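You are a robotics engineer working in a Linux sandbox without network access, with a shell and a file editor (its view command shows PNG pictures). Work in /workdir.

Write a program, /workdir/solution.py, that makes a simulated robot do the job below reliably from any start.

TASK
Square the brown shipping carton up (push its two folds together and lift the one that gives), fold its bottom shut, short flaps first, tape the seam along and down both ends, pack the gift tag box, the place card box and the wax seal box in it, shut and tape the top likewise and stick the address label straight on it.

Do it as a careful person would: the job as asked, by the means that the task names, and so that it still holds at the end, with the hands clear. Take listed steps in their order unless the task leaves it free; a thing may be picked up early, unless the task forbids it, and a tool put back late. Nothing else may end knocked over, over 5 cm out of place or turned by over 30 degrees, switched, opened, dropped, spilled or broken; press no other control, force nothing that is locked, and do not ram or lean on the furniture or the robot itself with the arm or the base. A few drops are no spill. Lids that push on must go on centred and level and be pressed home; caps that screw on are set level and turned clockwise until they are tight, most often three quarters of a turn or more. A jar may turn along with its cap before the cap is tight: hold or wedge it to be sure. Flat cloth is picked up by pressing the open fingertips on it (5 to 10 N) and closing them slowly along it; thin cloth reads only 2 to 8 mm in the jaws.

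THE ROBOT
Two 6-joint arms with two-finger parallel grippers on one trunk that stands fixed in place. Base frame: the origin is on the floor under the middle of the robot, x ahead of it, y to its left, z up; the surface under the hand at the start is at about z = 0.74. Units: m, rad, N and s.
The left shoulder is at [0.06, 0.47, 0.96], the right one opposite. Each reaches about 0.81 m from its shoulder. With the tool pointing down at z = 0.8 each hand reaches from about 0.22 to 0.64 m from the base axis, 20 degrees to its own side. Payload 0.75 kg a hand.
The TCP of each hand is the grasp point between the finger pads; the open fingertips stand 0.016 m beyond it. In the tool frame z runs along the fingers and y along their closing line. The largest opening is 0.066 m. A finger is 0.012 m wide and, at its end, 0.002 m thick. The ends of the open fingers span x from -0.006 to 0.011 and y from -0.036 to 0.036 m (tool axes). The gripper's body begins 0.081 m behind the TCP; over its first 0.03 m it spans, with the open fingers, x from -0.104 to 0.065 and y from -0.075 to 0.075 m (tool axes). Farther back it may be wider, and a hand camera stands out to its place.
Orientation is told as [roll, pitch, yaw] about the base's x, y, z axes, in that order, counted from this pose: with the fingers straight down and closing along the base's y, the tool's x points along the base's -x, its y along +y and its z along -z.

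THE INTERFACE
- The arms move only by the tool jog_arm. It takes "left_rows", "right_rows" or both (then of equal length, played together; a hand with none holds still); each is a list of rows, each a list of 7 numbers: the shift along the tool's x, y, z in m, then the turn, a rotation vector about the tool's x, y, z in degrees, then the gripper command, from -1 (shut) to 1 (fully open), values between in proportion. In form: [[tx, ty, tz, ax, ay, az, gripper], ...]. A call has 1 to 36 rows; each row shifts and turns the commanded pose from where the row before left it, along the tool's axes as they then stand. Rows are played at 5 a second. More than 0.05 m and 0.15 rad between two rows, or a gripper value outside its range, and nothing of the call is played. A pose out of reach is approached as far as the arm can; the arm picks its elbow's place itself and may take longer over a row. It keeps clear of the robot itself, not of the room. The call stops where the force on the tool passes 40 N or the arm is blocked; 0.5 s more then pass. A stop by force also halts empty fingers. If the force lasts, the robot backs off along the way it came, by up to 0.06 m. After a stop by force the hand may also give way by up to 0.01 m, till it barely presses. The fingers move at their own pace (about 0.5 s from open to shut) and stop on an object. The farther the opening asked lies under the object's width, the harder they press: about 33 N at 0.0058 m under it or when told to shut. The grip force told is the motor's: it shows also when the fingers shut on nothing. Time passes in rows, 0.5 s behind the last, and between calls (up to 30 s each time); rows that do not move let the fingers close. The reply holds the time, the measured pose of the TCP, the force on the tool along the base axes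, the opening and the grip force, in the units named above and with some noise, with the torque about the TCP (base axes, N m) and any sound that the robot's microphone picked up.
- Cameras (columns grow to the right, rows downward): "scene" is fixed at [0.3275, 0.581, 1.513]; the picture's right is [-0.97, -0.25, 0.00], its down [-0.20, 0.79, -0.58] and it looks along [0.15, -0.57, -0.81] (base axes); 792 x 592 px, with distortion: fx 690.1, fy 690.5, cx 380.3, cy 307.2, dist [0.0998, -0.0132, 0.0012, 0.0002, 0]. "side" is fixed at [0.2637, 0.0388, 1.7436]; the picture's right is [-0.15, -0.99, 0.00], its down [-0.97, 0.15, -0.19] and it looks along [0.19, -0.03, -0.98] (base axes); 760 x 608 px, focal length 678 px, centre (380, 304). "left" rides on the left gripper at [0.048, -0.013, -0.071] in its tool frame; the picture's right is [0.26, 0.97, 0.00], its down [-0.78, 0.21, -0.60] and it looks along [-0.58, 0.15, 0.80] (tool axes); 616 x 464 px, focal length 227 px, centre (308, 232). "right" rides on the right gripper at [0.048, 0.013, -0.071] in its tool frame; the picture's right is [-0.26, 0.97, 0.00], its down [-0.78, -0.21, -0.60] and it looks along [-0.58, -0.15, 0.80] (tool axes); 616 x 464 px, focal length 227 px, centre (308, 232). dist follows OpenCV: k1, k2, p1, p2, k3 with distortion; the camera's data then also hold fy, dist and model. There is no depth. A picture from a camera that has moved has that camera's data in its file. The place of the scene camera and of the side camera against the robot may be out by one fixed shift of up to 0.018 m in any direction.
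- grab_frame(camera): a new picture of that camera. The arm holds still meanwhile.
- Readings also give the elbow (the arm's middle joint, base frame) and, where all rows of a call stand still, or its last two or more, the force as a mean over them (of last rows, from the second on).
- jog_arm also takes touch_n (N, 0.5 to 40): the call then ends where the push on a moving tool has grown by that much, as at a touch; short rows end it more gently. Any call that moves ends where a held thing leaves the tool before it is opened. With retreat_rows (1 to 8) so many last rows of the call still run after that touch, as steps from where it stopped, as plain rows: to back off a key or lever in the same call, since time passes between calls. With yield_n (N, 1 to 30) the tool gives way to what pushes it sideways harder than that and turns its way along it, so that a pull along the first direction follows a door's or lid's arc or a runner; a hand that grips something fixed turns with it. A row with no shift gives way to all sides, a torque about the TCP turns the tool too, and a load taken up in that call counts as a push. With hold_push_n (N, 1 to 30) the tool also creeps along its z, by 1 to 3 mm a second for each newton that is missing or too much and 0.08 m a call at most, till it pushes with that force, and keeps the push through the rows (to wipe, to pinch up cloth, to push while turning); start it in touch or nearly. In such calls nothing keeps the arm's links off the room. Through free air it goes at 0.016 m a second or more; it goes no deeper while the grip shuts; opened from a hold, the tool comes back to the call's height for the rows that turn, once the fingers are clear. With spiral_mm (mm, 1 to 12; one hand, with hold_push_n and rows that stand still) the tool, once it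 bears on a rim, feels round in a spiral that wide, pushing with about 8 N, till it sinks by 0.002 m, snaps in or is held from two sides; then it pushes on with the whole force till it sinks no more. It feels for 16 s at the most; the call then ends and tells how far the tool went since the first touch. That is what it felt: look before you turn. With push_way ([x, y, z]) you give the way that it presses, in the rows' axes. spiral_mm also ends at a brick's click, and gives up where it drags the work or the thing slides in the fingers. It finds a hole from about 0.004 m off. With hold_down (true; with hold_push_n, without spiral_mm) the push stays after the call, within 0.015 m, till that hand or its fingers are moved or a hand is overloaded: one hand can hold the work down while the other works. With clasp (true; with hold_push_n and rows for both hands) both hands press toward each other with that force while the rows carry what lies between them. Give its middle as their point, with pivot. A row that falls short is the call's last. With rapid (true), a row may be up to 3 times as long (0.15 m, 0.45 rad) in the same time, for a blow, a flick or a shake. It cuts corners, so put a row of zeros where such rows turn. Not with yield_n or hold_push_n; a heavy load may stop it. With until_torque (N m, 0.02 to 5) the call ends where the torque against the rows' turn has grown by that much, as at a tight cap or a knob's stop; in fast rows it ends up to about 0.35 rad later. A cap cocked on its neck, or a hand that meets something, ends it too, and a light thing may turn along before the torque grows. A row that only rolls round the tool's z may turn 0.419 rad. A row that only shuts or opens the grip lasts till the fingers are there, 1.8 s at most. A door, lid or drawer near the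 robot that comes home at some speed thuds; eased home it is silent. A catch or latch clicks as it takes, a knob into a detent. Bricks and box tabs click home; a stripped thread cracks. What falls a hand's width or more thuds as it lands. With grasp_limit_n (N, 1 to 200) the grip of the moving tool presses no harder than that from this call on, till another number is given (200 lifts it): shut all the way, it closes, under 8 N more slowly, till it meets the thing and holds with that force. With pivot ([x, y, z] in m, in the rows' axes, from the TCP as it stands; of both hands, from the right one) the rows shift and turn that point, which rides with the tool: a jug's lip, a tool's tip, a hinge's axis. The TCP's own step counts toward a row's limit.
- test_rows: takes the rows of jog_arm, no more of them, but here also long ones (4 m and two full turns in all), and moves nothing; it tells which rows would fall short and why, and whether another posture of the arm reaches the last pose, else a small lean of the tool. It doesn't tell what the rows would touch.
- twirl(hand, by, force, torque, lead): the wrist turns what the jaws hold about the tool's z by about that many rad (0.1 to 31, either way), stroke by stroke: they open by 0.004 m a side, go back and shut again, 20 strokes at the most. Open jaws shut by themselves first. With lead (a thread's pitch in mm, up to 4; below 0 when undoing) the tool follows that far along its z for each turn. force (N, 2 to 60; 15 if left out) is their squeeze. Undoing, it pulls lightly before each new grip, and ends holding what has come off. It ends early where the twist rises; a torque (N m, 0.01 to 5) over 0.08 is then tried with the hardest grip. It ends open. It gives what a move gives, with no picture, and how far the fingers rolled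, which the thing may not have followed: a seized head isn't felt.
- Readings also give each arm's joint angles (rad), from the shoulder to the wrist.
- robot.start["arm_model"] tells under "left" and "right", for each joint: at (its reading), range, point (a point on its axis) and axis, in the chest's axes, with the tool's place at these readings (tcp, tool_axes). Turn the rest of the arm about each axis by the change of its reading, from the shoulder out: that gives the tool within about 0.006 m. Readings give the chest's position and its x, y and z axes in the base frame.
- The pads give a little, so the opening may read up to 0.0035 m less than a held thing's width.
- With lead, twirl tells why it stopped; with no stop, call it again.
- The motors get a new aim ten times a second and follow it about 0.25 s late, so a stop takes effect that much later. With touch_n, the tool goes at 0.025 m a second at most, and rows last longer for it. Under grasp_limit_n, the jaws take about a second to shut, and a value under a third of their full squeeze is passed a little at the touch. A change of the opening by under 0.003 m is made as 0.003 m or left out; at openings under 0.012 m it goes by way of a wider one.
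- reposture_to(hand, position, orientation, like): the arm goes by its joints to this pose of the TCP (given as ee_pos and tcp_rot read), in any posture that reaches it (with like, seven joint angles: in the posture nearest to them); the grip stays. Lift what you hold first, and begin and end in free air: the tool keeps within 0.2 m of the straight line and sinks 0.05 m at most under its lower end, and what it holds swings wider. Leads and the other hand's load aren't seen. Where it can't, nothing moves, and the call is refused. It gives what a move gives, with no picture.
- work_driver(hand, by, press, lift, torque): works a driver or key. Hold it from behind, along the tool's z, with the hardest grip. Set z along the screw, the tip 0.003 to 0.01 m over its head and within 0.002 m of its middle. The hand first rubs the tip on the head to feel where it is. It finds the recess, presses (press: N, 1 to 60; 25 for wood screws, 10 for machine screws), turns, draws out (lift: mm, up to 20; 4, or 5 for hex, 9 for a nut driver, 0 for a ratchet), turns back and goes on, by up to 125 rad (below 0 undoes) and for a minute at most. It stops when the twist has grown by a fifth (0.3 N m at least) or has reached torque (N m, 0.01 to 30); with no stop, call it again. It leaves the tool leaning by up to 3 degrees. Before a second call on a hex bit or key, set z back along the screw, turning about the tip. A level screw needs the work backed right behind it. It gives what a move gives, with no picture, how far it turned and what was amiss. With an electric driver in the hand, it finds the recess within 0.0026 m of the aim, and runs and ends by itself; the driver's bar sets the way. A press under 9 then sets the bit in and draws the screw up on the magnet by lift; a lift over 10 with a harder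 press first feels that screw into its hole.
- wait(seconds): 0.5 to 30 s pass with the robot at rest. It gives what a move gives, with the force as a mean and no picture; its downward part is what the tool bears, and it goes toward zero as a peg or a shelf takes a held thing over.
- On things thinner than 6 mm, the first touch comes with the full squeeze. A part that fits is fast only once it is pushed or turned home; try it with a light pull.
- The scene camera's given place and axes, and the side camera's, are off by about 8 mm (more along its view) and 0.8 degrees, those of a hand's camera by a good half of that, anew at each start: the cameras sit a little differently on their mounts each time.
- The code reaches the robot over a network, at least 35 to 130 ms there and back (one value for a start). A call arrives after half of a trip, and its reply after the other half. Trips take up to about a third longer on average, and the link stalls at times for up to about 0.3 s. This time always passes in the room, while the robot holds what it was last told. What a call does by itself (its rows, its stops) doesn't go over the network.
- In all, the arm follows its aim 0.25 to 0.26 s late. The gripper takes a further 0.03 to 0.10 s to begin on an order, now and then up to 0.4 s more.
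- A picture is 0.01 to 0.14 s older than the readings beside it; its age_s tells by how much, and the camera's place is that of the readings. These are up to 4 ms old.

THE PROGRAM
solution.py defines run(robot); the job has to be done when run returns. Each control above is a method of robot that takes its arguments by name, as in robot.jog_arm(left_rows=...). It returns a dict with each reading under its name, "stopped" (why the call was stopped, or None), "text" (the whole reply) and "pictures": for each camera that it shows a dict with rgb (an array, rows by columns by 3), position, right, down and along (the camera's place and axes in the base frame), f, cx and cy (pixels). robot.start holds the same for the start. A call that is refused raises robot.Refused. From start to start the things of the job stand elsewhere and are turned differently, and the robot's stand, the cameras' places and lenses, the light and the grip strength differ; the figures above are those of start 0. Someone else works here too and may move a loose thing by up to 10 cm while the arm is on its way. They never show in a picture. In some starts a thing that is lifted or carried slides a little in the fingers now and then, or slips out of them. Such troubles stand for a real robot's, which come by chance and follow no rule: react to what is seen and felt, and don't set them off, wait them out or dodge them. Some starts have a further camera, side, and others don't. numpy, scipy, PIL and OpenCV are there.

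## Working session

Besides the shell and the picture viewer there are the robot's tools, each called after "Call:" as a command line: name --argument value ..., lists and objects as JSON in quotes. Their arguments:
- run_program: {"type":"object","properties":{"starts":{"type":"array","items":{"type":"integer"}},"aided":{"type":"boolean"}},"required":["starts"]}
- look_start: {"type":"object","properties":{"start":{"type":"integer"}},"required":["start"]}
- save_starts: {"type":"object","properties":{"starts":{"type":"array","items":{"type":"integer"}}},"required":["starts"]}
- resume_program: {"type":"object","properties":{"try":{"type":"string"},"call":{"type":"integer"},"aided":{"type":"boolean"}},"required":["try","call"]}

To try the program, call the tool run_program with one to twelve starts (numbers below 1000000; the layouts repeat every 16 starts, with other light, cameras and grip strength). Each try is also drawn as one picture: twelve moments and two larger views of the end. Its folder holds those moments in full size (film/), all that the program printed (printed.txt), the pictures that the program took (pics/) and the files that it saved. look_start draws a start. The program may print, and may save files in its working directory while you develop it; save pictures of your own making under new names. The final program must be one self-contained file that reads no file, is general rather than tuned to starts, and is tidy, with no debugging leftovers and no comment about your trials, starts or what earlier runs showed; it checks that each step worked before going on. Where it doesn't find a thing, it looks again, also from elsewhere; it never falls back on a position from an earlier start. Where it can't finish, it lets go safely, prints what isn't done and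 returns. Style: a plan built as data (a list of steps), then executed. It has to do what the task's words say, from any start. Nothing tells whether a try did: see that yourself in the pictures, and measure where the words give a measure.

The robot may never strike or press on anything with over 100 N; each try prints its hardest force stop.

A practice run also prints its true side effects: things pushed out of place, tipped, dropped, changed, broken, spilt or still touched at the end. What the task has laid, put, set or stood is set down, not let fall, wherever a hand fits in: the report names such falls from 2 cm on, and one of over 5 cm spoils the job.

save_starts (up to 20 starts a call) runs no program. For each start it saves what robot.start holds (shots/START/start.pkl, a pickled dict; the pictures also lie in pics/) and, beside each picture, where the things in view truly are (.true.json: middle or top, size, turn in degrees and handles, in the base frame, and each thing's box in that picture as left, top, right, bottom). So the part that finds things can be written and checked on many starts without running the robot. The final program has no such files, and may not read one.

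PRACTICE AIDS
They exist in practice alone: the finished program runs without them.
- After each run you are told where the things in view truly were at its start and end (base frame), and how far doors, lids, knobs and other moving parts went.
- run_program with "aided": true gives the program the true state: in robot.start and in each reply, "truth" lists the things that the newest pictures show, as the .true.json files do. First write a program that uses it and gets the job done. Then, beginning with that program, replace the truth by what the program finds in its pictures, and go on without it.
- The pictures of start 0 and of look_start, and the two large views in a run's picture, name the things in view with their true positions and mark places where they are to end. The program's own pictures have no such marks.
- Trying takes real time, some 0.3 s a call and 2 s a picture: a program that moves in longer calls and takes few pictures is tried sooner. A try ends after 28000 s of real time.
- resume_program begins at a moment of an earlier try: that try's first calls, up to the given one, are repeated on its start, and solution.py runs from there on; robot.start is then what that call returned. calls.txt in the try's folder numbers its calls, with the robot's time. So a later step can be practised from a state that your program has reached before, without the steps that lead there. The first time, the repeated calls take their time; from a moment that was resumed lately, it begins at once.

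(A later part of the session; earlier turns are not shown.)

View /workdir/runs/111_start244/film.png

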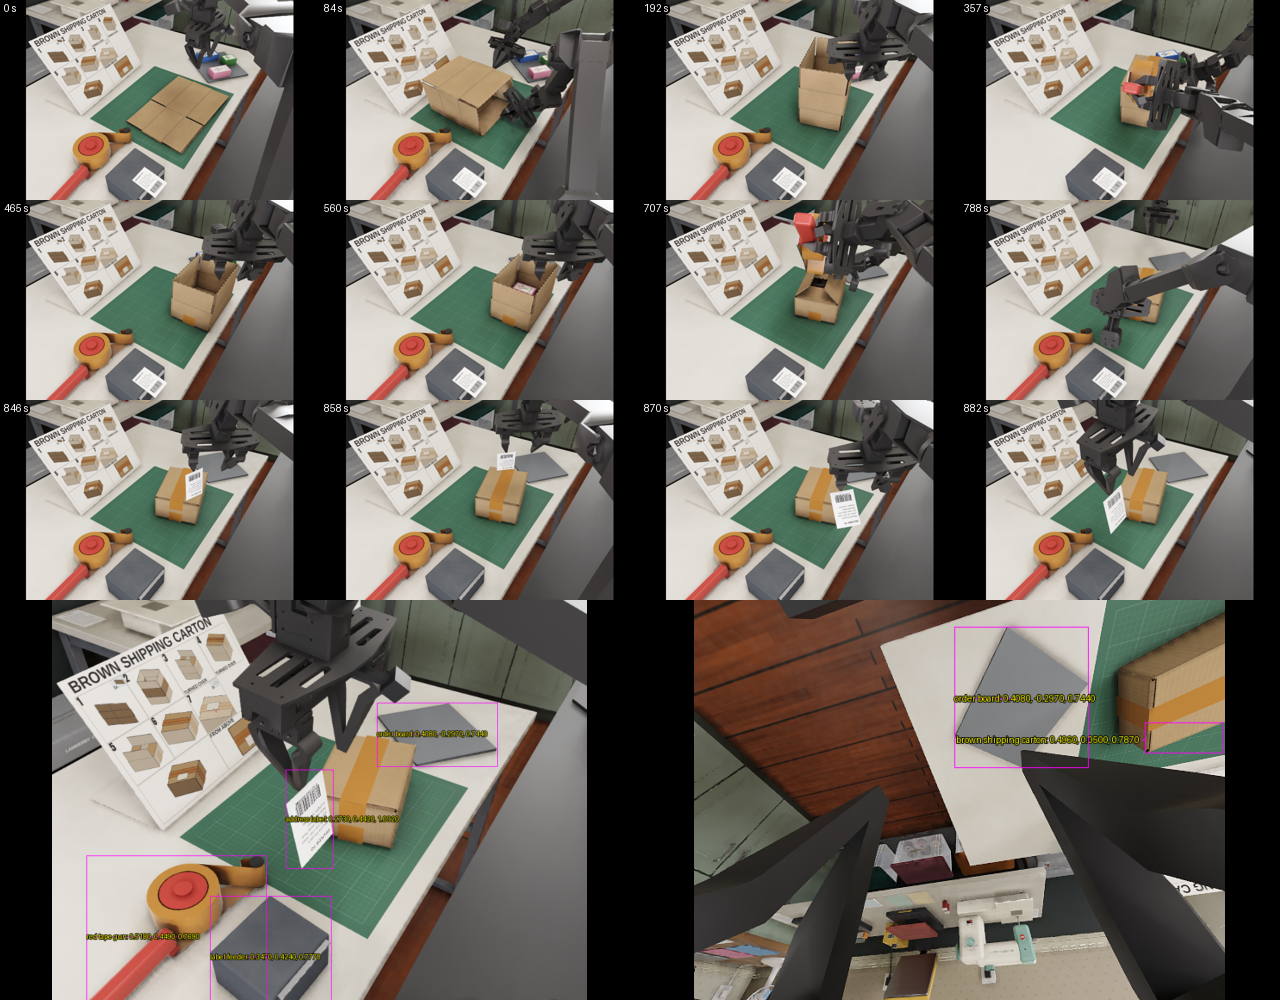

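```bash
cd /workdir; ls; wc -l src/*.py; cat src/m_label.py
```

```text
__pycache__
bak
calib.pkl
ct.py
dn.py
dr.sh
dry.py
e.py
e105.py
e106.py
e107.py
e108.py
e109.py
e110.py
e75.py
e83.py
e84.py
e87.py
e88.py
e89.py
e90.py
e91.py
e92.py
e94.py
e95.py
e96.py
e98.py
e_mix.py
e_ns.py
ed.py
ed1.py
ed107.py
ed110.py
ed2.py
ed3.py
ev
final.py
fitarm.py
fold.py
fr.py
full.py
gf.py
gh.py
gn.py
grid.py
gt.py
gtl.py
kl.py
kl2.py
kl3.py
kl4.py
last
lb.py
lg.py
lib.py
lo.py
lo2.py
lo3.py
lt.py
lw.py
mk
mkworlds.py
mont.py
mos.py
offl.py
old
pb.py
pe.py
pics
pk.py
runs
sh.py
shl.py
shots
shots.png
shots_a.png
shots_b.png
shr.py
sl.py
solution.py
src
st.py
start0
t.py
t1.py
t2.py
t200.py
t200b.py
t216.py
t216b.py
t231.py
t231b.py
t3.py
t_ed.py
tr.py
truthlib.py
v
v.png
vf.py
worlds.pkl
worlds16.pkl
   149 src/a_geo.py
   195 src/b_vis.py
   322 src/c_rig.py
   341 src/d_models.py
    37 src/e_shapes.py
   284 src/f_cell.py
   121 src/g_site.py
   138 src/h_square.py
    95 src/i_turn.py
   146 src/j_pack.py
   144 src/k_fold.py
   194 src/l_tape.py
   101 src/m_label.py
    55 src/y_plan.py
   173 src/z_dev.py
  2495 total
# ---------------------------------------------------------------- the address label

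SLOPES = (55, 45, 35, 27)
JAWS = (0.058, 0.046, 0.034, 0.022)


def label_axes(ahead, slope, swing, roll):
    """The hand's axes with the label's end between the pads: it runs ahead and down, and the hand is swung in its plane."""
    R = aim(slant(ahead, slope), roll * np.cross(ahead, EZ))
    return rot(roll * rad(swing) * R[:, 1]) @ R


def label_place(carton):
    """The label's frame on the near top flap, along the seam."""
    return Pose(carton.top - 0.04 * carton.w, carton.level.R @ rot(-SQUARE * EZ))


def laying_path(carton, slope, swing, roll):
    """The label's far end comes down first and the rest follows it; then the fingers draw back."""
    first, touch = 0.04 - 0.065 * np.sin(rad(slope)), 0.065 * np.cos(rad(slope))
    steps = [(first, touch + over) for over in (0.053, 0.018, 0.003)] + [(-0.0244, 0.009), (-0.045, 0.009), (-0.06, 0.012), (-0.08, 0.04)]
    return [tips_at(label_place(carton)((0, along, height)), label_axes(carton.u, slope, swing, roll)) for along, height in steps]


def laying_way(cell, swing, roll):
    """The hand lies as flat as the carton's top lets it."""
    paths = [laying_path(cell.carton, slope, swing, roll) for slope in SLOPES]
    return Way(cell.left, paths, cell.obstacles("carton") + placed(Pose(-0.008 * EZ), cell.carton.blocks()), 0.2)


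def smoothing_path(carton, lean):
    """The fingertips press the label's far end, its middle and its near end."""
    def press(along, force, height):
        touch = pressing(label_place(carton)(along * EY), EZ, aim(slant(-carton.u, lean), -carton.u))
        return [touch + height * EZ, touch, touch.pushing(-force * EZ), touch, touch + height * EZ]

    far, middle, near = press(0.028, 6, 0.012), press(0.003, 9, 0.008), press(-0.026, 6, 0.025)
    return [far[0] + (0.05 * EZ + 0.01 * carton.u)] + far + middle + [middle[1] + 0.025 * EZ] + near + [near[-1] + 0.04 * EZ]


def peeling_path(feeder, slope, swing, roll):
    """The lower finger comes under the label's free end and bends it up. It stays there while the jaws close by steps;
    then the hand peels the label off."""
    ahead = feeder.pose.R[:, 1]
    R, along, across = label_axes(ahead, slope, swing, roll), slant(ahead, slope), slant(ahead, slope + 90)
    under = tips_at(feeder.pose((0, -0.083, 0.0755)) + 0.012 * along + (JAWS[0] / 2 - 0.01) * across, R)
    bent = tips_at(feeder.pose((0, -0.058, 0.0755)) - 0.014 * along, R)
    return ([backed(under, 0.025) + 0.05 * EZ, backed(under, 0.025), under, under + 0.008 * across]
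            + [bent + (opening - JAWS[-1]) / 2 * across for opening in JAWS] + [bent + (0.022 * EZ - 0.008 * ahead), bent + 0.08 * EZ])


def take_label(cell):
    """The left hand pinches the label's free end and peels it off the feeder."""
    arm, feeder, _ = cell.left, cell.known("label feeder"), cell.known("carton")
    arm.grip = -1.0
    holds = [hold for hold in product((0, 25, -25, 45, -45), (1, -1)) if laying_way(cell, *hold).ease > 0.05]
    arm.grip, options = grip_for(JAWS[0]), [(slope, *hold) for slope in (*SLOPES, 22) for hold in holds]
    way = Way(arm, [peeling_path(feeder, *option) for option in options], cell.obstacles("label feeder"), 0.15)
    cell.approach("label feeder", way)
    cell.move({arm: way.path[2:4]}, 0.04)
    for pose, opening in zip(way.path[4:], JAWS):
        arm.grip = grip_for(opening)
        cell.move({arm: pose}, 0.04)
    cell.grip(arm, 0)
    cell.move({arm: way.path[-2:]}, 0.04)
    cell.label_hold = options[way.choice][1:]
    if agreement(cell.views(*cell.fixed, "left"), is_dark, cell.things["label feeder"].pose(FEEDER.patches[1][1])).mean() < 0.05:
        cell.release([arm], 0.03)
        raise Trouble("the label has not come off the feeder")
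    cell.carry(arm, "label")


def stick_label(cell):
    """The left hand lays the label on the top; the right one presses it on, and holds it while the left one lets go."""
    left, right = cell.left, cell.right
    if not left.carried:
        return
    cell.known("carton")
    lay = laying_way(cell, *cell.label_hold)
    cell.approach("carton", lay)
    cell.move({left: lay.path[2:4]}, 0.03)
    right.grip = grip_for(0.02)
    press = Way(right, [smoothing_path(cell.carton, lean) for lean in (12, 22, 32, 42)])
    cell.begin(press)
    cell.move({right: press.path[2:9]}, 0.035)
    cell.release([left], 0.012)
    cell.move({left: lay.path[4:]}, 0.03)
    cell.move({right: press.path[9:]}, 0.04)


def check_label(cell):
    """Looks at the label from up to three places."""
    cell.left.grip = cell.right.grip = 1.0
    for back in (0.25, 0.15, 0.35):
        cell.watch(cell.carton.top, 0.0, back)
        views = cell.views()
        place = label_place(cell.locate(cell.carton, views=views))
        label, support = Thing("label", place).fitted(views, WIDE)
        if support >= SEEN and label.pose.gap(place)[1] < rad(10):
            return
    raise Trouble("the label is not seen to lie straight on the top")
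```

```bash
cd /workdir; cat src/g_site.py; cat src/y_plan.py; cat src/z_dev.py
```

```text
# ---------------------------------------------------------------- where the carton should be

REACH = 0.585                                           # how far from the shoulder a wrist works well
DETOUR = 1.2                                            # what it costs to have the carton moved once more
FIELD_CORNER, FIELD_STEP = vec(0.1, -0.6, TABLE), 0.004


def lack(margin, wanted):
    """A cost that is 0 while a margin is as wide as wanted, and 1 when it is used up."""
    return np.maximum(0, 1 - margin / wanted) ** 2


def room_field(cell):
    """On a grid over the table: how far it is to the nearest thing other than the carton."""
    x, y, z = (low + np.arange(0, size, FIELD_STEP) for low, size in zip(FIELD_CORNER, (0.7, 1.2, 0.12)))
    field = np.inf
    for pose, half in cell.obstacles("carton"):
        beside = (np.abs((table_grid(x, y, TABLE) - pose.p) @ pose.R) - half)[..., :2].max(-1)
        field = np.minimum(field, np.maximum(beside[..., None], z - pose.p[2] - half[2]))
    return field


def site_costs(cell, carton, sites, hands=(), blocks=()):
    """How badly each site (x, y, yaw) suits some work, which is told for the carton where it is: the carton has to be on
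    the table, the hands ([(arm, pose)]) at ease, and all of them and the further blocks clear of the other things."""
    turns = Rotation.from_euler("z", sites[:, 2:] - carton.x[2]).as_matrix()

    def moved(points, which=slice(None)):
        return (np.reshape(points, (-1, 3)) - carton.x[:3] * (1, 1, 0)) @ turns[which].swapaxes(1, 2) + sites[which, None] * (1, 1, 0)

    cost = lack(moved(carton.feet())[..., 0].min(1) - cell.edge, 0.015)
    for arm in {arm for arm, _ in hands}:
        poses = [pose for other, pose in hands if other is arm]
        places, axes = moved([pose.p for pose in poses]) - arm.error[6:9], turns[:, None] @ [pose.R for pose in poses]
        cost += lack(REACH - norm(places - HAND * axes[..., 2] - shoulder(arm.hand), axis=-1).max(1), 0.02)
        cost += lack(arm.ease(solutions(arm.hand, places, axes) - arm.error[:6]).max(0).min(1) - 0.1, 0.12)
    blocks = [*carton.blocks(), *blocks]
    points = np.vstack([surface(blocks, 0.02), *corners(blocks), *(pose(hand_points()) for _, pose in hands)])
    points, room, field = points[points[:, 2] < TABLE + 0.11], np.full(len(sites), -0.03), room_field(cell)
    for some in np.array_split(np.flatnonzero(cost < cost.min() + 5), 20):
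        room[some] = map_coordinates(field, (moved(points, some) - FIELD_CORNER).T / FIELD_STEP, order=0, mode="nearest").min(0)
    return cost + lack(room, 0.02) + 2 * lack(room, 0.007)


def best_site(cell, carton, needs, wishes=()):
    """The carton at the best site, and how much better that is than where it is. The needs, and the wishes of later
    work, are functions that give the costs of sites."""
    axes = np.arange(cell.edge + 0.04, 0.6, 0.014), np.arange(-0.2, 0.26, 0.014), rad(np.arange(-105, -54, 5))
    sites = np.vstack([np.stack(np.meshgrid(*axes), -1).reshape(-1, 3), carton.x[:3]])
    costs = 2 * norm(sites[:, :2] - carton.x[:2], axis=1) + 0.5 * np.abs(wrap(sites[:, 2] - carton.x[2]))
    costs += sum(need(cell, carton, sites) for need in needs) + sum(np.minimum(DETOUR, wish(cell, carton, sites)) for wish in wishes)
    return carton.at(sites[costs.argmin()]), costs[-1] - costs.min()


def holding(*hands):
    """The need to keep these holds ((arm, pose)) on the carton."""
    return lambda cell, carton, sites: site_costs(cell, carton, sites, hands)


def slide(cell, arms, carton, site, lead=0.0, speed=0.05):
    """The hands, as they hold the carton, take it over the table to a site."""
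    distance, turn = carton.level.gap(site.level)
    steps = np.linspace(0, 1, int(max(distance / 0.02, turn / 0.1)) + 2)[1:]
    paths = {arm: [carton.level.toward(site.level, t) @ carton.level.inv() @ arm.goal for t in steps] for arm in arms}
    cell.move({arm: [pose.pushing(arm.push + lead * unit(path[-1].p - arm.goal.p)) for pose in path] for arm, path in paths.items()}, speed)
    cell.things["carton"] = site


def flap_holds(cell, carton):
    """For each hand that is to slide the open carton, the poses in which it may pinch a short flap by its free edge."""
    if carton.stance == "lying":
        up = carton.level.R @ vec(np.cos(carton.shear), 0, np.sin(carton.shear))
        point = carton.pose((-LENGTH / 2 - 0.001, 0.026 - HEIGHT / 2 - FLAP, 0.001)) + 0.105 * up
        return {cell.right: [tips_at(point, aim(carton.w * np.cos(rad(lean)) - up * np.sin(rad(lean)), roll * up))
                             for lean in (48, 38, 56) for roll in (-1, 1)]}
    flaps = {arm: carton.hinge(2 + arm.side) @ Pose(R=rot(carton.flaps[2 + arm.side] * EY)) for arm in (cell.left, cell.right)}
    return {arm: [tips_at(flap((FLAP - 0.022) * EZ), aim(carton.w * np.sin(rad(lean)) - flap.R[:, 2] * np.cos(rad(lean)), roll * carton.w))
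                  for lean, roll in ((20, -1), (20, 1), (32, -1), (5, -1), (-12, -1))] for arm, flap in flaps.items()}


def off_square(carton):
    """By how many degrees the carton stands out of square while both its ends are open."""
    return abs(deg(carton.shear) - 90) * (carton.stance == "upturned")


def twist_square(cell, arms):
    """The hands that pinch the short flaps turn them till the walls stand square."""
    carton = cell.carton.sheared(90).fitted(cell.views(), WIDE)[0]
    turn = rot(np.clip(SQUARE - carton.shear, -0.1, 0.1) * EZ)
    cell.move({arm: Pose(arm.goal.p, turn @ arm.goal.R) for arm in arms}, 0.03)
    cell.things["carton"] = carton.sheared(90)


def bring(cell, need, *wishes):
    """If the open carton is badly placed for some work, or stands out of square, takes it by its short flaps, slides it to
    a better site and squares it."""
    carton = cell.carton
    square = off_square(carton) < 2.5
    if square and need(cell, carton, carton.x[None, :3])[0] < 0.6 * DETOUR:
        return carton
    holds = flap_holds(cell, carton)
    site, gain = best_site(cell, carton, [need, holding(*((arm, poses[0]) for arm, poses in holds.items()))], wishes)
    if square and gain < 0.6 * DETOUR:
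        return carton
    ways, shift, arms = [], site.level @ carton.level.inv(), list(holds)
    for arm, poses in holds.items():
        arm.grip = grip_for(0.03)
        paths = [[backed(hold, 0.06) + 0.04 * EZ, backed(hold, 0.06), hold, shift @ hold, backed(shift @ hold, 0.05)] for hold in poses]
        ways.append(Way(arm, paths, cell.obstacles("carton") + cell.table))
    cell.approach("carton", *ways)
    cell.move({way.arm: way.path[2] for way in ways}, 0.06)
    cell.pinch(*arms)
    slide(cell, arms, cell.carton, site, 1.5)
    cell.move({arm: eased([arm.goal]) for arm in arms})
    if carton.stance == "upturned":
        twist_square(cell, arms)
    cell.release(arms, 0.025)
    cell.move({arm: backed(arm.goal, 0.06) for arm in arms}, 0.1)
    return cell.locate(cell.carton)


# ---------------------------------------------------------------- the job

PLAN = [
    ("set the cameras and the arms against the mat", calibrate),
    ("find the things", survey),
    ("lift the flat carton's fold", lift_fold),
    ("square the carton up", bend_square),
    ("stand it with its bottom up", roll_up, "upturned"),
    ("fold the bottom's short flaps", fold_short_flaps),
    ("fold the bottom's long flaps", fold_long_flaps),
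    ("tape the bottom", tape_seam),
    ("tip the carton over", tip_over),
    ("stand it upright", roll_up, "upright"),
    ("pack the gift tag box", pack, "gift tag box"),
    ("pack the place card box", pack, "place card box"),
    ("make room between them", part_boxes),
    ("pack the wax seal box", pack, "wax seal box"),
    ("fold the top's short flaps", fold_short_flaps),
    ("fold the top's long flaps", fold_long_flaps),
    ("tape the top", tape_seam),
    ("take the address label", take_label),
    ("stick the label on", stick_label),
    ("see that the label lies straight", check_label),
]
TRIES = 4


def attempt(cell, text, step, *arguments):
    """Carries a step out, anew after any trouble. Returns whether it came off."""
    for _ in range(TRIES):
        try:
            step(cell, *arguments)
            return True
        except (Trouble, ValueError, cell.robot.Refused) as trouble:
            print(f"Trying to {text}: {trouble}")
            with suppress(Trouble, ValueError, cell.robot.Refused):
                cell.recover()
    return False


def leave(cell):
    """Sets down what is still carried, and takes the hands clear."""
    for arm in cell.arms.values():
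        if arm.carried in cell.things:
            put_back(cell, arm)
    if cell.things:
        cell.travel({arm: parked(arm) for arm in cell.arms.values()})


def run(robot):
    cell = Cell(robot)
    undone = [text for text, *_ in dropwhile(lambda step: attempt(cell, *step), PLAN)]
    if not attempt(cell, "take the hands clear", leave):
        undone.append("take the hands clear")
    print(f"Not done: {'; '.join(undone)}." if undone else "The job is done.")
# ---- dev harness
import os, sys, pickle, time
np.set_printoptions(precision=4, suppress=True, linewidth=200)
LOG=[]; TRUTH={}; NCALL=[0]
def short(n): return n.replace('brown shipping carton','C').replace(' ','_')
class Spy:
    def __init__(s,robot): s._r=robot; s.start=robot.start; s.Refused=robot.Refused; s.rig=None; s.note(robot.start)
    def note(s,rep):
        for t in rep.get('truth',[]): TRUTH[short(t['name'])]=dict(t,call=NCALL[0])
    def __getattr__(s,name):
        def f(**kw):
            rep=getattr(s._r,name)(**kw); NCALL[0]+=1; s.note(rep)
            if rep['stopped']: print(f'[{NCALL[0]}] STOP',rep['stopped'][:110])
            extra=[l for l in rep['text'].split('\n') if not l.startswith(('stops so far','t:','left_','right_','chest','left joints','right joints','stopped','taken'))]
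            if extra: print(f'[{NCALL[0]}]   >>',extra)
            LOG.append(dict(n=NCALL[0],name=name,state=state(s.rig) if s.rig else None,kw={k:v for k,v in kw.items() if not k.endswith('_rows')},hands=[k[:-5] for k in kw if k.endswith('_rows')],
                rep={k:v for k,v in rep.items() if k!='pictures'},
                cams={k:{a:b for a,b in c.items() if a!='rgb'} for k,c in rep.get('pictures',{}).items()},
                arms={h:dict(aim=a.aim.copy(),trend=a.trend.copy(),bias=a.bias.copy(),cmd=(a.command.p,a.command.R),err=a.error.copy(),load=a.load,push=a.push.copy()) for h,a in s.rig.arms.items()} if s.rig else None))
            for k,c in rep.get('pictures',{}).items():
                os.makedirs('im',exist_ok=True); cv2.imwrite(f'im/{NCALL[0]:03d}_{k}.png',np.asarray(c['rgb'])[...,::-1])
            return rep
        return f
def plain(o):
    if isinstance(o,Arm): return {'@':'ArmRef','hand':o.hand}
    if type(o).__name__ in globals() and hasattr(o,'__dict__'): return {'@':type(o).__name__,**{k:plain(v) for k,v in o.__dict__.items()}}
    if isinstance(o,dict): return {k:plain(v) for k,v in o.items()}
    if isinstance(o,(list,tuple)): return type(o)(plain(v) for v in o)
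    return o
def unplain(o,rig=None):
    if isinstance(o,dict):
        if o.get('@')=='ArmRef': return rig.arms[o['hand']]
        if '@' in o:
            x=object.__new__(globals()[o['@']]); x.__dict__.update({k:unplain(v,rig) for k,v in o.items() if k!='@'}); return x
        return {k:unplain(v,rig) for k,v in o.items()}
    if isinstance(o,(list,tuple)): return type(o)(unplain(v,rig) for v in o)
    return o
def state(rig):
    return pickle.loads(pickle.dumps(dict(n=NCALL[0],truth=TRUTH,arms={h:plain(a.__dict__) for h,a in rig.arms.items()},rig=plain({k:v for k,v in rig.__dict__.items() if k not in('robot','reply','arms','left','right')}))))
def checkpoint(rig,name):
    pickle.dump(state(rig),open(f'ck_{name}.pkl','wb')); print(f'== checkpoint {name} call {NCALL[0]} t={rig.reply.get("t")}')
def restore(robot,path):
    if isinstance(path,tuple):
        import glob
        d=glob.glob(f'/workdir/runs/{path[0]:03d}_'+(f'start{path[2]}' if len(path)>2 else '*'))[0]; e=[e for e in pickle.load(open(d+'/log.pkl','rb')) if e['n']==path[1]][0]
        st=e.get('state')
        if st is None:
            st=pickle.load(open(sorted(glob.glob(d+'/ck_*.pkl'))[0],'rb')); st['n']=e['n']
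            for h,a in e['arms'].items(): st['arms'][h].update(aim=a['aim'],trend=a['trend'],bias=a['bias'],command=plain(Pose(*a['cmd'])),push=a['push'],load=a['load'])
    else: st=pickle.load(open(path,'rb'))
    rig=object.__new__(Cell); rig.things={}; rig.homes={}; rig.doubted=set(); rig.taped=set(); rig.robot=robot; rig.arms={}; rig.reply=robot.start if robot else {}
    for h,d in st['arms'].items():
        a=object.__new__(Arm); a.point=TIP; a.held=[]; a.adrift=a.pinching=False; a.carried=a.taken=None; a.hold=Pose(); a.__dict__.update(unplain(d)); rig.arms[h]=a
    rig.left,rig.right=rig.arms['left'],rig.arms['right']; rig.__dict__.update(unplain(st['rig'],rig)); rig.taped=list(rig.taped); NCALL[0]=st['n']; TRUTH.update(st['truth'])
    if robot and 'left_ee_pos' in robot.start and robot.start.get('t'):
        for a in rig.arms.values(): a.read(robot.start)
    return rig
def say(rig,tag,*arms):
    for a in arms or rig.arms.values():
        p,g=a.pose,a.goal
        print(f"[{NCALL[0]} t={rig.reply['t']}] {tag} {a.hand[0]} tip{np.round(p(TIP),3)} e{np.round((p(TIP)-g(TIP))*1e3,1)} r{np.round(deg(rotvec(p.R@g.R.T)),1)} F{a.force} gap{a.opening}")
def tcarton(tag=''):
    c=TRUTH.get('C_inside'); n=max(v['call'] for v in TRUTH.values())
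    print('   ',tag,c['top'],c['yaw'],' '.join(f"{k[2:].replace('_flap','').replace('_bottom','B').replace('_top','T').replace('_wall','W')}={v['now']:.0f}" for k,v in sorted(TRUTH.items()) if 'now' in v and v['call']>=n-1))
def draw(view,blocks,col=(255,0,0),k=1,im=None):
    if im is None: im=cv2.resize(view.rgb[...,::-1],None,fx=k,fy=k,interpolation=cv2.INTER_CUBIC)
    for pose,half in blocks:
        P=pose(CORNERS*half)
        if view.depth(P).min()<0.005: continue
        uv=np.int32(((view.project(P)+0.5)*k-0.5)*16)
        for i in range(8):
            for j in range(i):
                if np.sum(CORNERS[i]!=CORNERS[j])==1: cv2.line(im,tuple(uv[i]),tuple(uv[j]),col,1,cv2.LINE_AA,4)
    return im
def crop(view,im,centre,size,k=1,out=480):
    uv=(view.project(centre)+0.5)*k; r=size/2*view.f[0]/view.depth(centre)*k
    M=np.array([[out/2/r,0,out/2-uv[0]*out/2/r],[0,out/2/r,out/2-uv[1]*out/2/r]])
    return cv2.warpAffine(im,M,(out,out),flags=cv2.INTER_CUBIC)
def snap(rig,*names):
    return [rig.look(n) for n in names or rig.fixed]
def runplan(cell,first=0,last=99,tries=2):
    for k,(text,step,*args) in enumerate(PLAN):
        if not first<=k<=last: continue
        print(f'--- {k} {text} [call {NCALL[0]} t={cell.reply.get("t")}]'); pickle.dump(state(cell),open(f'ck_{k}.pkl','wb'))
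        for n in range(tries):
            try: step(cell,*args); break
            except (Trouble,cell.robot.Refused) as e:
                import traceback; print(f'[{NCALL[0]}] TROUBLE {e} @'+'<'.join(f'{f.name}:{f.lineno}' for f in traceback.extract_tb(sys.exc_info()[2])[:0:-1][:4]))
                if n==tries-1: return False
                with suppress(Trouble,cell.robot.Refused): cell.recover()
    print(f'--- end [call {NCALL[0]} t={cell.reply.get("t")}]'); pickle.dump(state(cell),open(f'ck_end.pkl','wb'))
    if last>=99: leave(cell)
    return True
def brief(t): return cs(t) if isinstance(t,Carton) else f'{t.name} {np.round(t.pose.p,4)} {deg(t.x[2]):.1f}'
def logged(owner,name,f):
    g=getattr(owner,name) if owner else globals()[name]
    def h(*a,**k):
        r=g(*a,**k); print(f'[{NCALL[0]}]   {name}',f(r,*a)); return r
    setattr(owner,name,h) if owner else globals().__setitem__(name,h)
def trace_on():
    g=Thing.fitted; last=[0]
    def fit(*a,**k): r=g(*a,**k); last[0]=r[1]; (a[0].name=='label') and print(f'[{NCALL[0]}]   label',np.round((a[0].pose.inv()@r[0].pose).p*1e3),round(deg(a[0].pose.gap(r[0].pose)[1]),1),round(r[1],2)); return r
    Thing.fitted=fit
    logged(Cell,'spot',lambda r,c,v,g,*a: f'{brief(r[0])} s={r[1]:.2f} d={np.round((r[0].x[:2]-g[0].x[:2])*1e3)}')
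    logged(Cell,'check_hold',lambda r,c,a: f'{np.round(a.hold.p,4)} {np.round(deg(rotvec(a.hold.R@(GUN_HOLD if a.carried=="tape gun" else box_hold(a.carried)).R.T)),1)} gap {a.opening} s={last[0]:.2f}')
    logged(None,'best_site',lambda r,*a: f'{np.round(r[0].x[:2],3)} {deg(r[0].x[2]):.0f} gain {r[1]:.1f}')
    logged(None,'tape_shares',lambda r,*a: f'{np.round(r,2)} tails {tails(*a)}'); logged(None,"draw_out",lambda r,*a: f"{r*1e4:.1f} cm2")
    logged(None,'gun_legs',lambda r,*a: f'askew {r[1]:.1f}')
def run(robot):
    sys.stdout=open('out.txt','w',buffering=1)
    spy=Spy(robot)
    rig=restore(spy,RESUME) if RESUME else Cell(spy)
    spy.rig=rig
    try: main(rig)
    except Exception as e:
        import traceback; traceback.print_exc(file=sys.stdout)
    finally: pickle.dump(LOG,open('log.pkl','wb'))
RESUME=None
def ortho(view,origin,a,b,ra,rb,k=3000,grid=0.01):
    A=np.arange(ra[0],ra[1],1/k); B=np.arange(rb[1],rb[0],-1/k)
    P=origin+A[None,:,None]*a+B[:,None,None]*b
    uv=view.project(P).astype(np.float32); im=cv2.remap(np.ascontiguousarray(view.rgb[...,::-1]),uv[...,0],uv[...,1],cv2.INTER_CUBIC)
    if grid:
        ov=im.copy()
        for t in np.arange(np.ceil(ra[0]/grid),ra[1]/grid):
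            x=int((t*grid-ra[0])*k); cv2.line(ov,(x,0),(x,im.shape[0]),(255,0,0) if t%5 else (0,0,255),1)
            if t%2==0: cv2.putText(im,f'{t*grid*1000:.0f}',(x-12,12),0,0.4,(0,0,255)); cv2.putText(ov,f'{t*grid*1000:.0f}',(x-12,12),0,0.4,(0,0,255))
        for t in np.arange(np.ceil(rb[0]/grid),rb[1]/grid):
            y=int((rb[1]-t*grid)*k); cv2.line(ov,(0,y),(im.shape[1],y),(255,0,0) if t%5 else (0,0,255),1)
            if t%2==0: cv2.putText(im,f'{t*grid*1000:.0f}',(0,y+4),0,0.4,(0,0,255)); cv2.putText(ov,f'{t*grid*1000:.0f}',(0,y+4),0,0.4,(0,0,255))
        im=cv2.addWeighted(im,0.7,ov,0.3,0)
    return im

SHOTS=[]
def shot(rig,name,centre,size=0.2,tag='',out=380,flip=False):
    v=rig.look(name); im=crop(v,np.ascontiguousarray(v.rgb[...,::-1]),np.asarray(centre,float),size,1,out)
    if flip: im=np.ascontiguousarray(im[::-1,::-1])
    cv2.putText(im,f'{NCALL[0]} {tag}',(4,16),0,0.5,(0,0,255),2); SHOTS.append(im)
    S=SHOTS+[np.zeros_like(im)]*(-len(SHOTS)%4); cv2.imwrite('shots.png',np.vstack([np.hstack(S[i:i+4]) for i in range(0,len(S),4)])); return v
def lying(x): return level(x)+CARD*EZ
def tilt(d,t): return d*np.sin(rad(t))-EZ*np.cos(rad(t))
def show(views,blocks,centre,size=0.45,tag='',out=380):
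    for v in views:
        im=crop(v,draw(v,blocks,k=2),np.asarray(centre,float),size,2,out)
        cv2.putText(im,f'{NCALL[0]} {tag}',(4,16),0,0.5,(0,0,255),2); SHOTS.append(im)
    S=SHOTS+[np.zeros_like(im)]*(-len(SHOTS)%4); cv2.imwrite('shots.png',np.vstack([np.hstack(S[i:i+4]) for i in range(0,len(S),4)]))
def cs(c): return f'{c.stance} {np.round(c.x[:2],4)} {np.round(deg(c.x[2:]),1)}'
def keep(views,name): pickle.dump([plain({k:v for k,v in dict(name=w.name,rgb=w.rgb,f=w.f,c=w.c,dist=w.dist,pose=w.pose,white=w.white).items()}) for w in views],open(f'views_{name}.pkl','wb'))
def kept(path):
    out=[]
    for d in unplain(pickle.load(open(path,'rb'))): out.append(View(d['name'],dict(rgb=d['rgb'],f=d['f'][0],fy=d['f'][1],cx=d['c'][0],cy=d['c'][1],dist=d['dist']),d['pose'],d['white']))
    return out

def gun_err(cell,tag,c=None,off=vec(0.0055,-0.003,0)):
    g=TRUTH['red_tape_gun']; L=cell.left; P=L.pose@GUN_HOLD.inv(); c=c or cell.carton
    h=vec(*g['handles'][0])-g['centre']; a=lambda v: deg(np.arctan2(v[2],-v@c.u)); d=a(h)-a(P.R@vec(-0.0934,-0.0173,0))
    roller=vec(*g['centre'])+off+P.R@rot(-rad(d)*EZ)@vec(0.1375,-0.0505,0); loc=lambda p: np.round(c.level.R.T@(p-c.top)*1e3).astype(int)
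    print(f'[{NCALL[0]}] {tag} lean',round(a(-P.R[:,0])),'+',round(d,1),'roller',loc(P(ROLLER)),loc(roller),'skew',round(g['yaw']-deg(c.x[2])),'F',np.round(c.level.R.T@L.force),'gap',L.opening,'C',TRUTH['C']['centre'][:2],TRUTH['C']['yaw'])
def qs(q): return np.round(deg(q)).astype(int)
def tails(carton,views):
    out=[]
    for k in (1,-1):
        F=[v for v in views if unit(v.pose.p-carton.top-k*END*carton.u)@(k*carton.u)>0.25]
        out.append(max([sum(agreement([v],is_tape,np.array([carton.top+k*END*carton.u-d*EZ for d in np.arange(0.005,0.08,0.01)]))>0.5)*10 for v in F],default=-1))
    return [int(x) for x in out]
def replay(run,start,last,count=4):
    """The cell and its views as they were at the picture calls that end with call `last`."""
    d=f'/workdir/runs/{run:03d}_start{start}'; L={e['n']:e for e in pickle.load(open(d+'/log.pkl','rb'))}; cell=restore(None,(run,last,start))
    class R:
        def grab_frame(s,camera):
            n=max(n for n in L if n<=last and L[n]['name']=='grab_frame' and camera in L[n]['cams'])
            return dict(pictures={camera:dict(L[n]['cams'][camera],rgb=cv2.imread(f'{d}/im/{n:03d}_{camera}.png')[...,::-1].copy())})
    cell.robot=R(); return cell
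```

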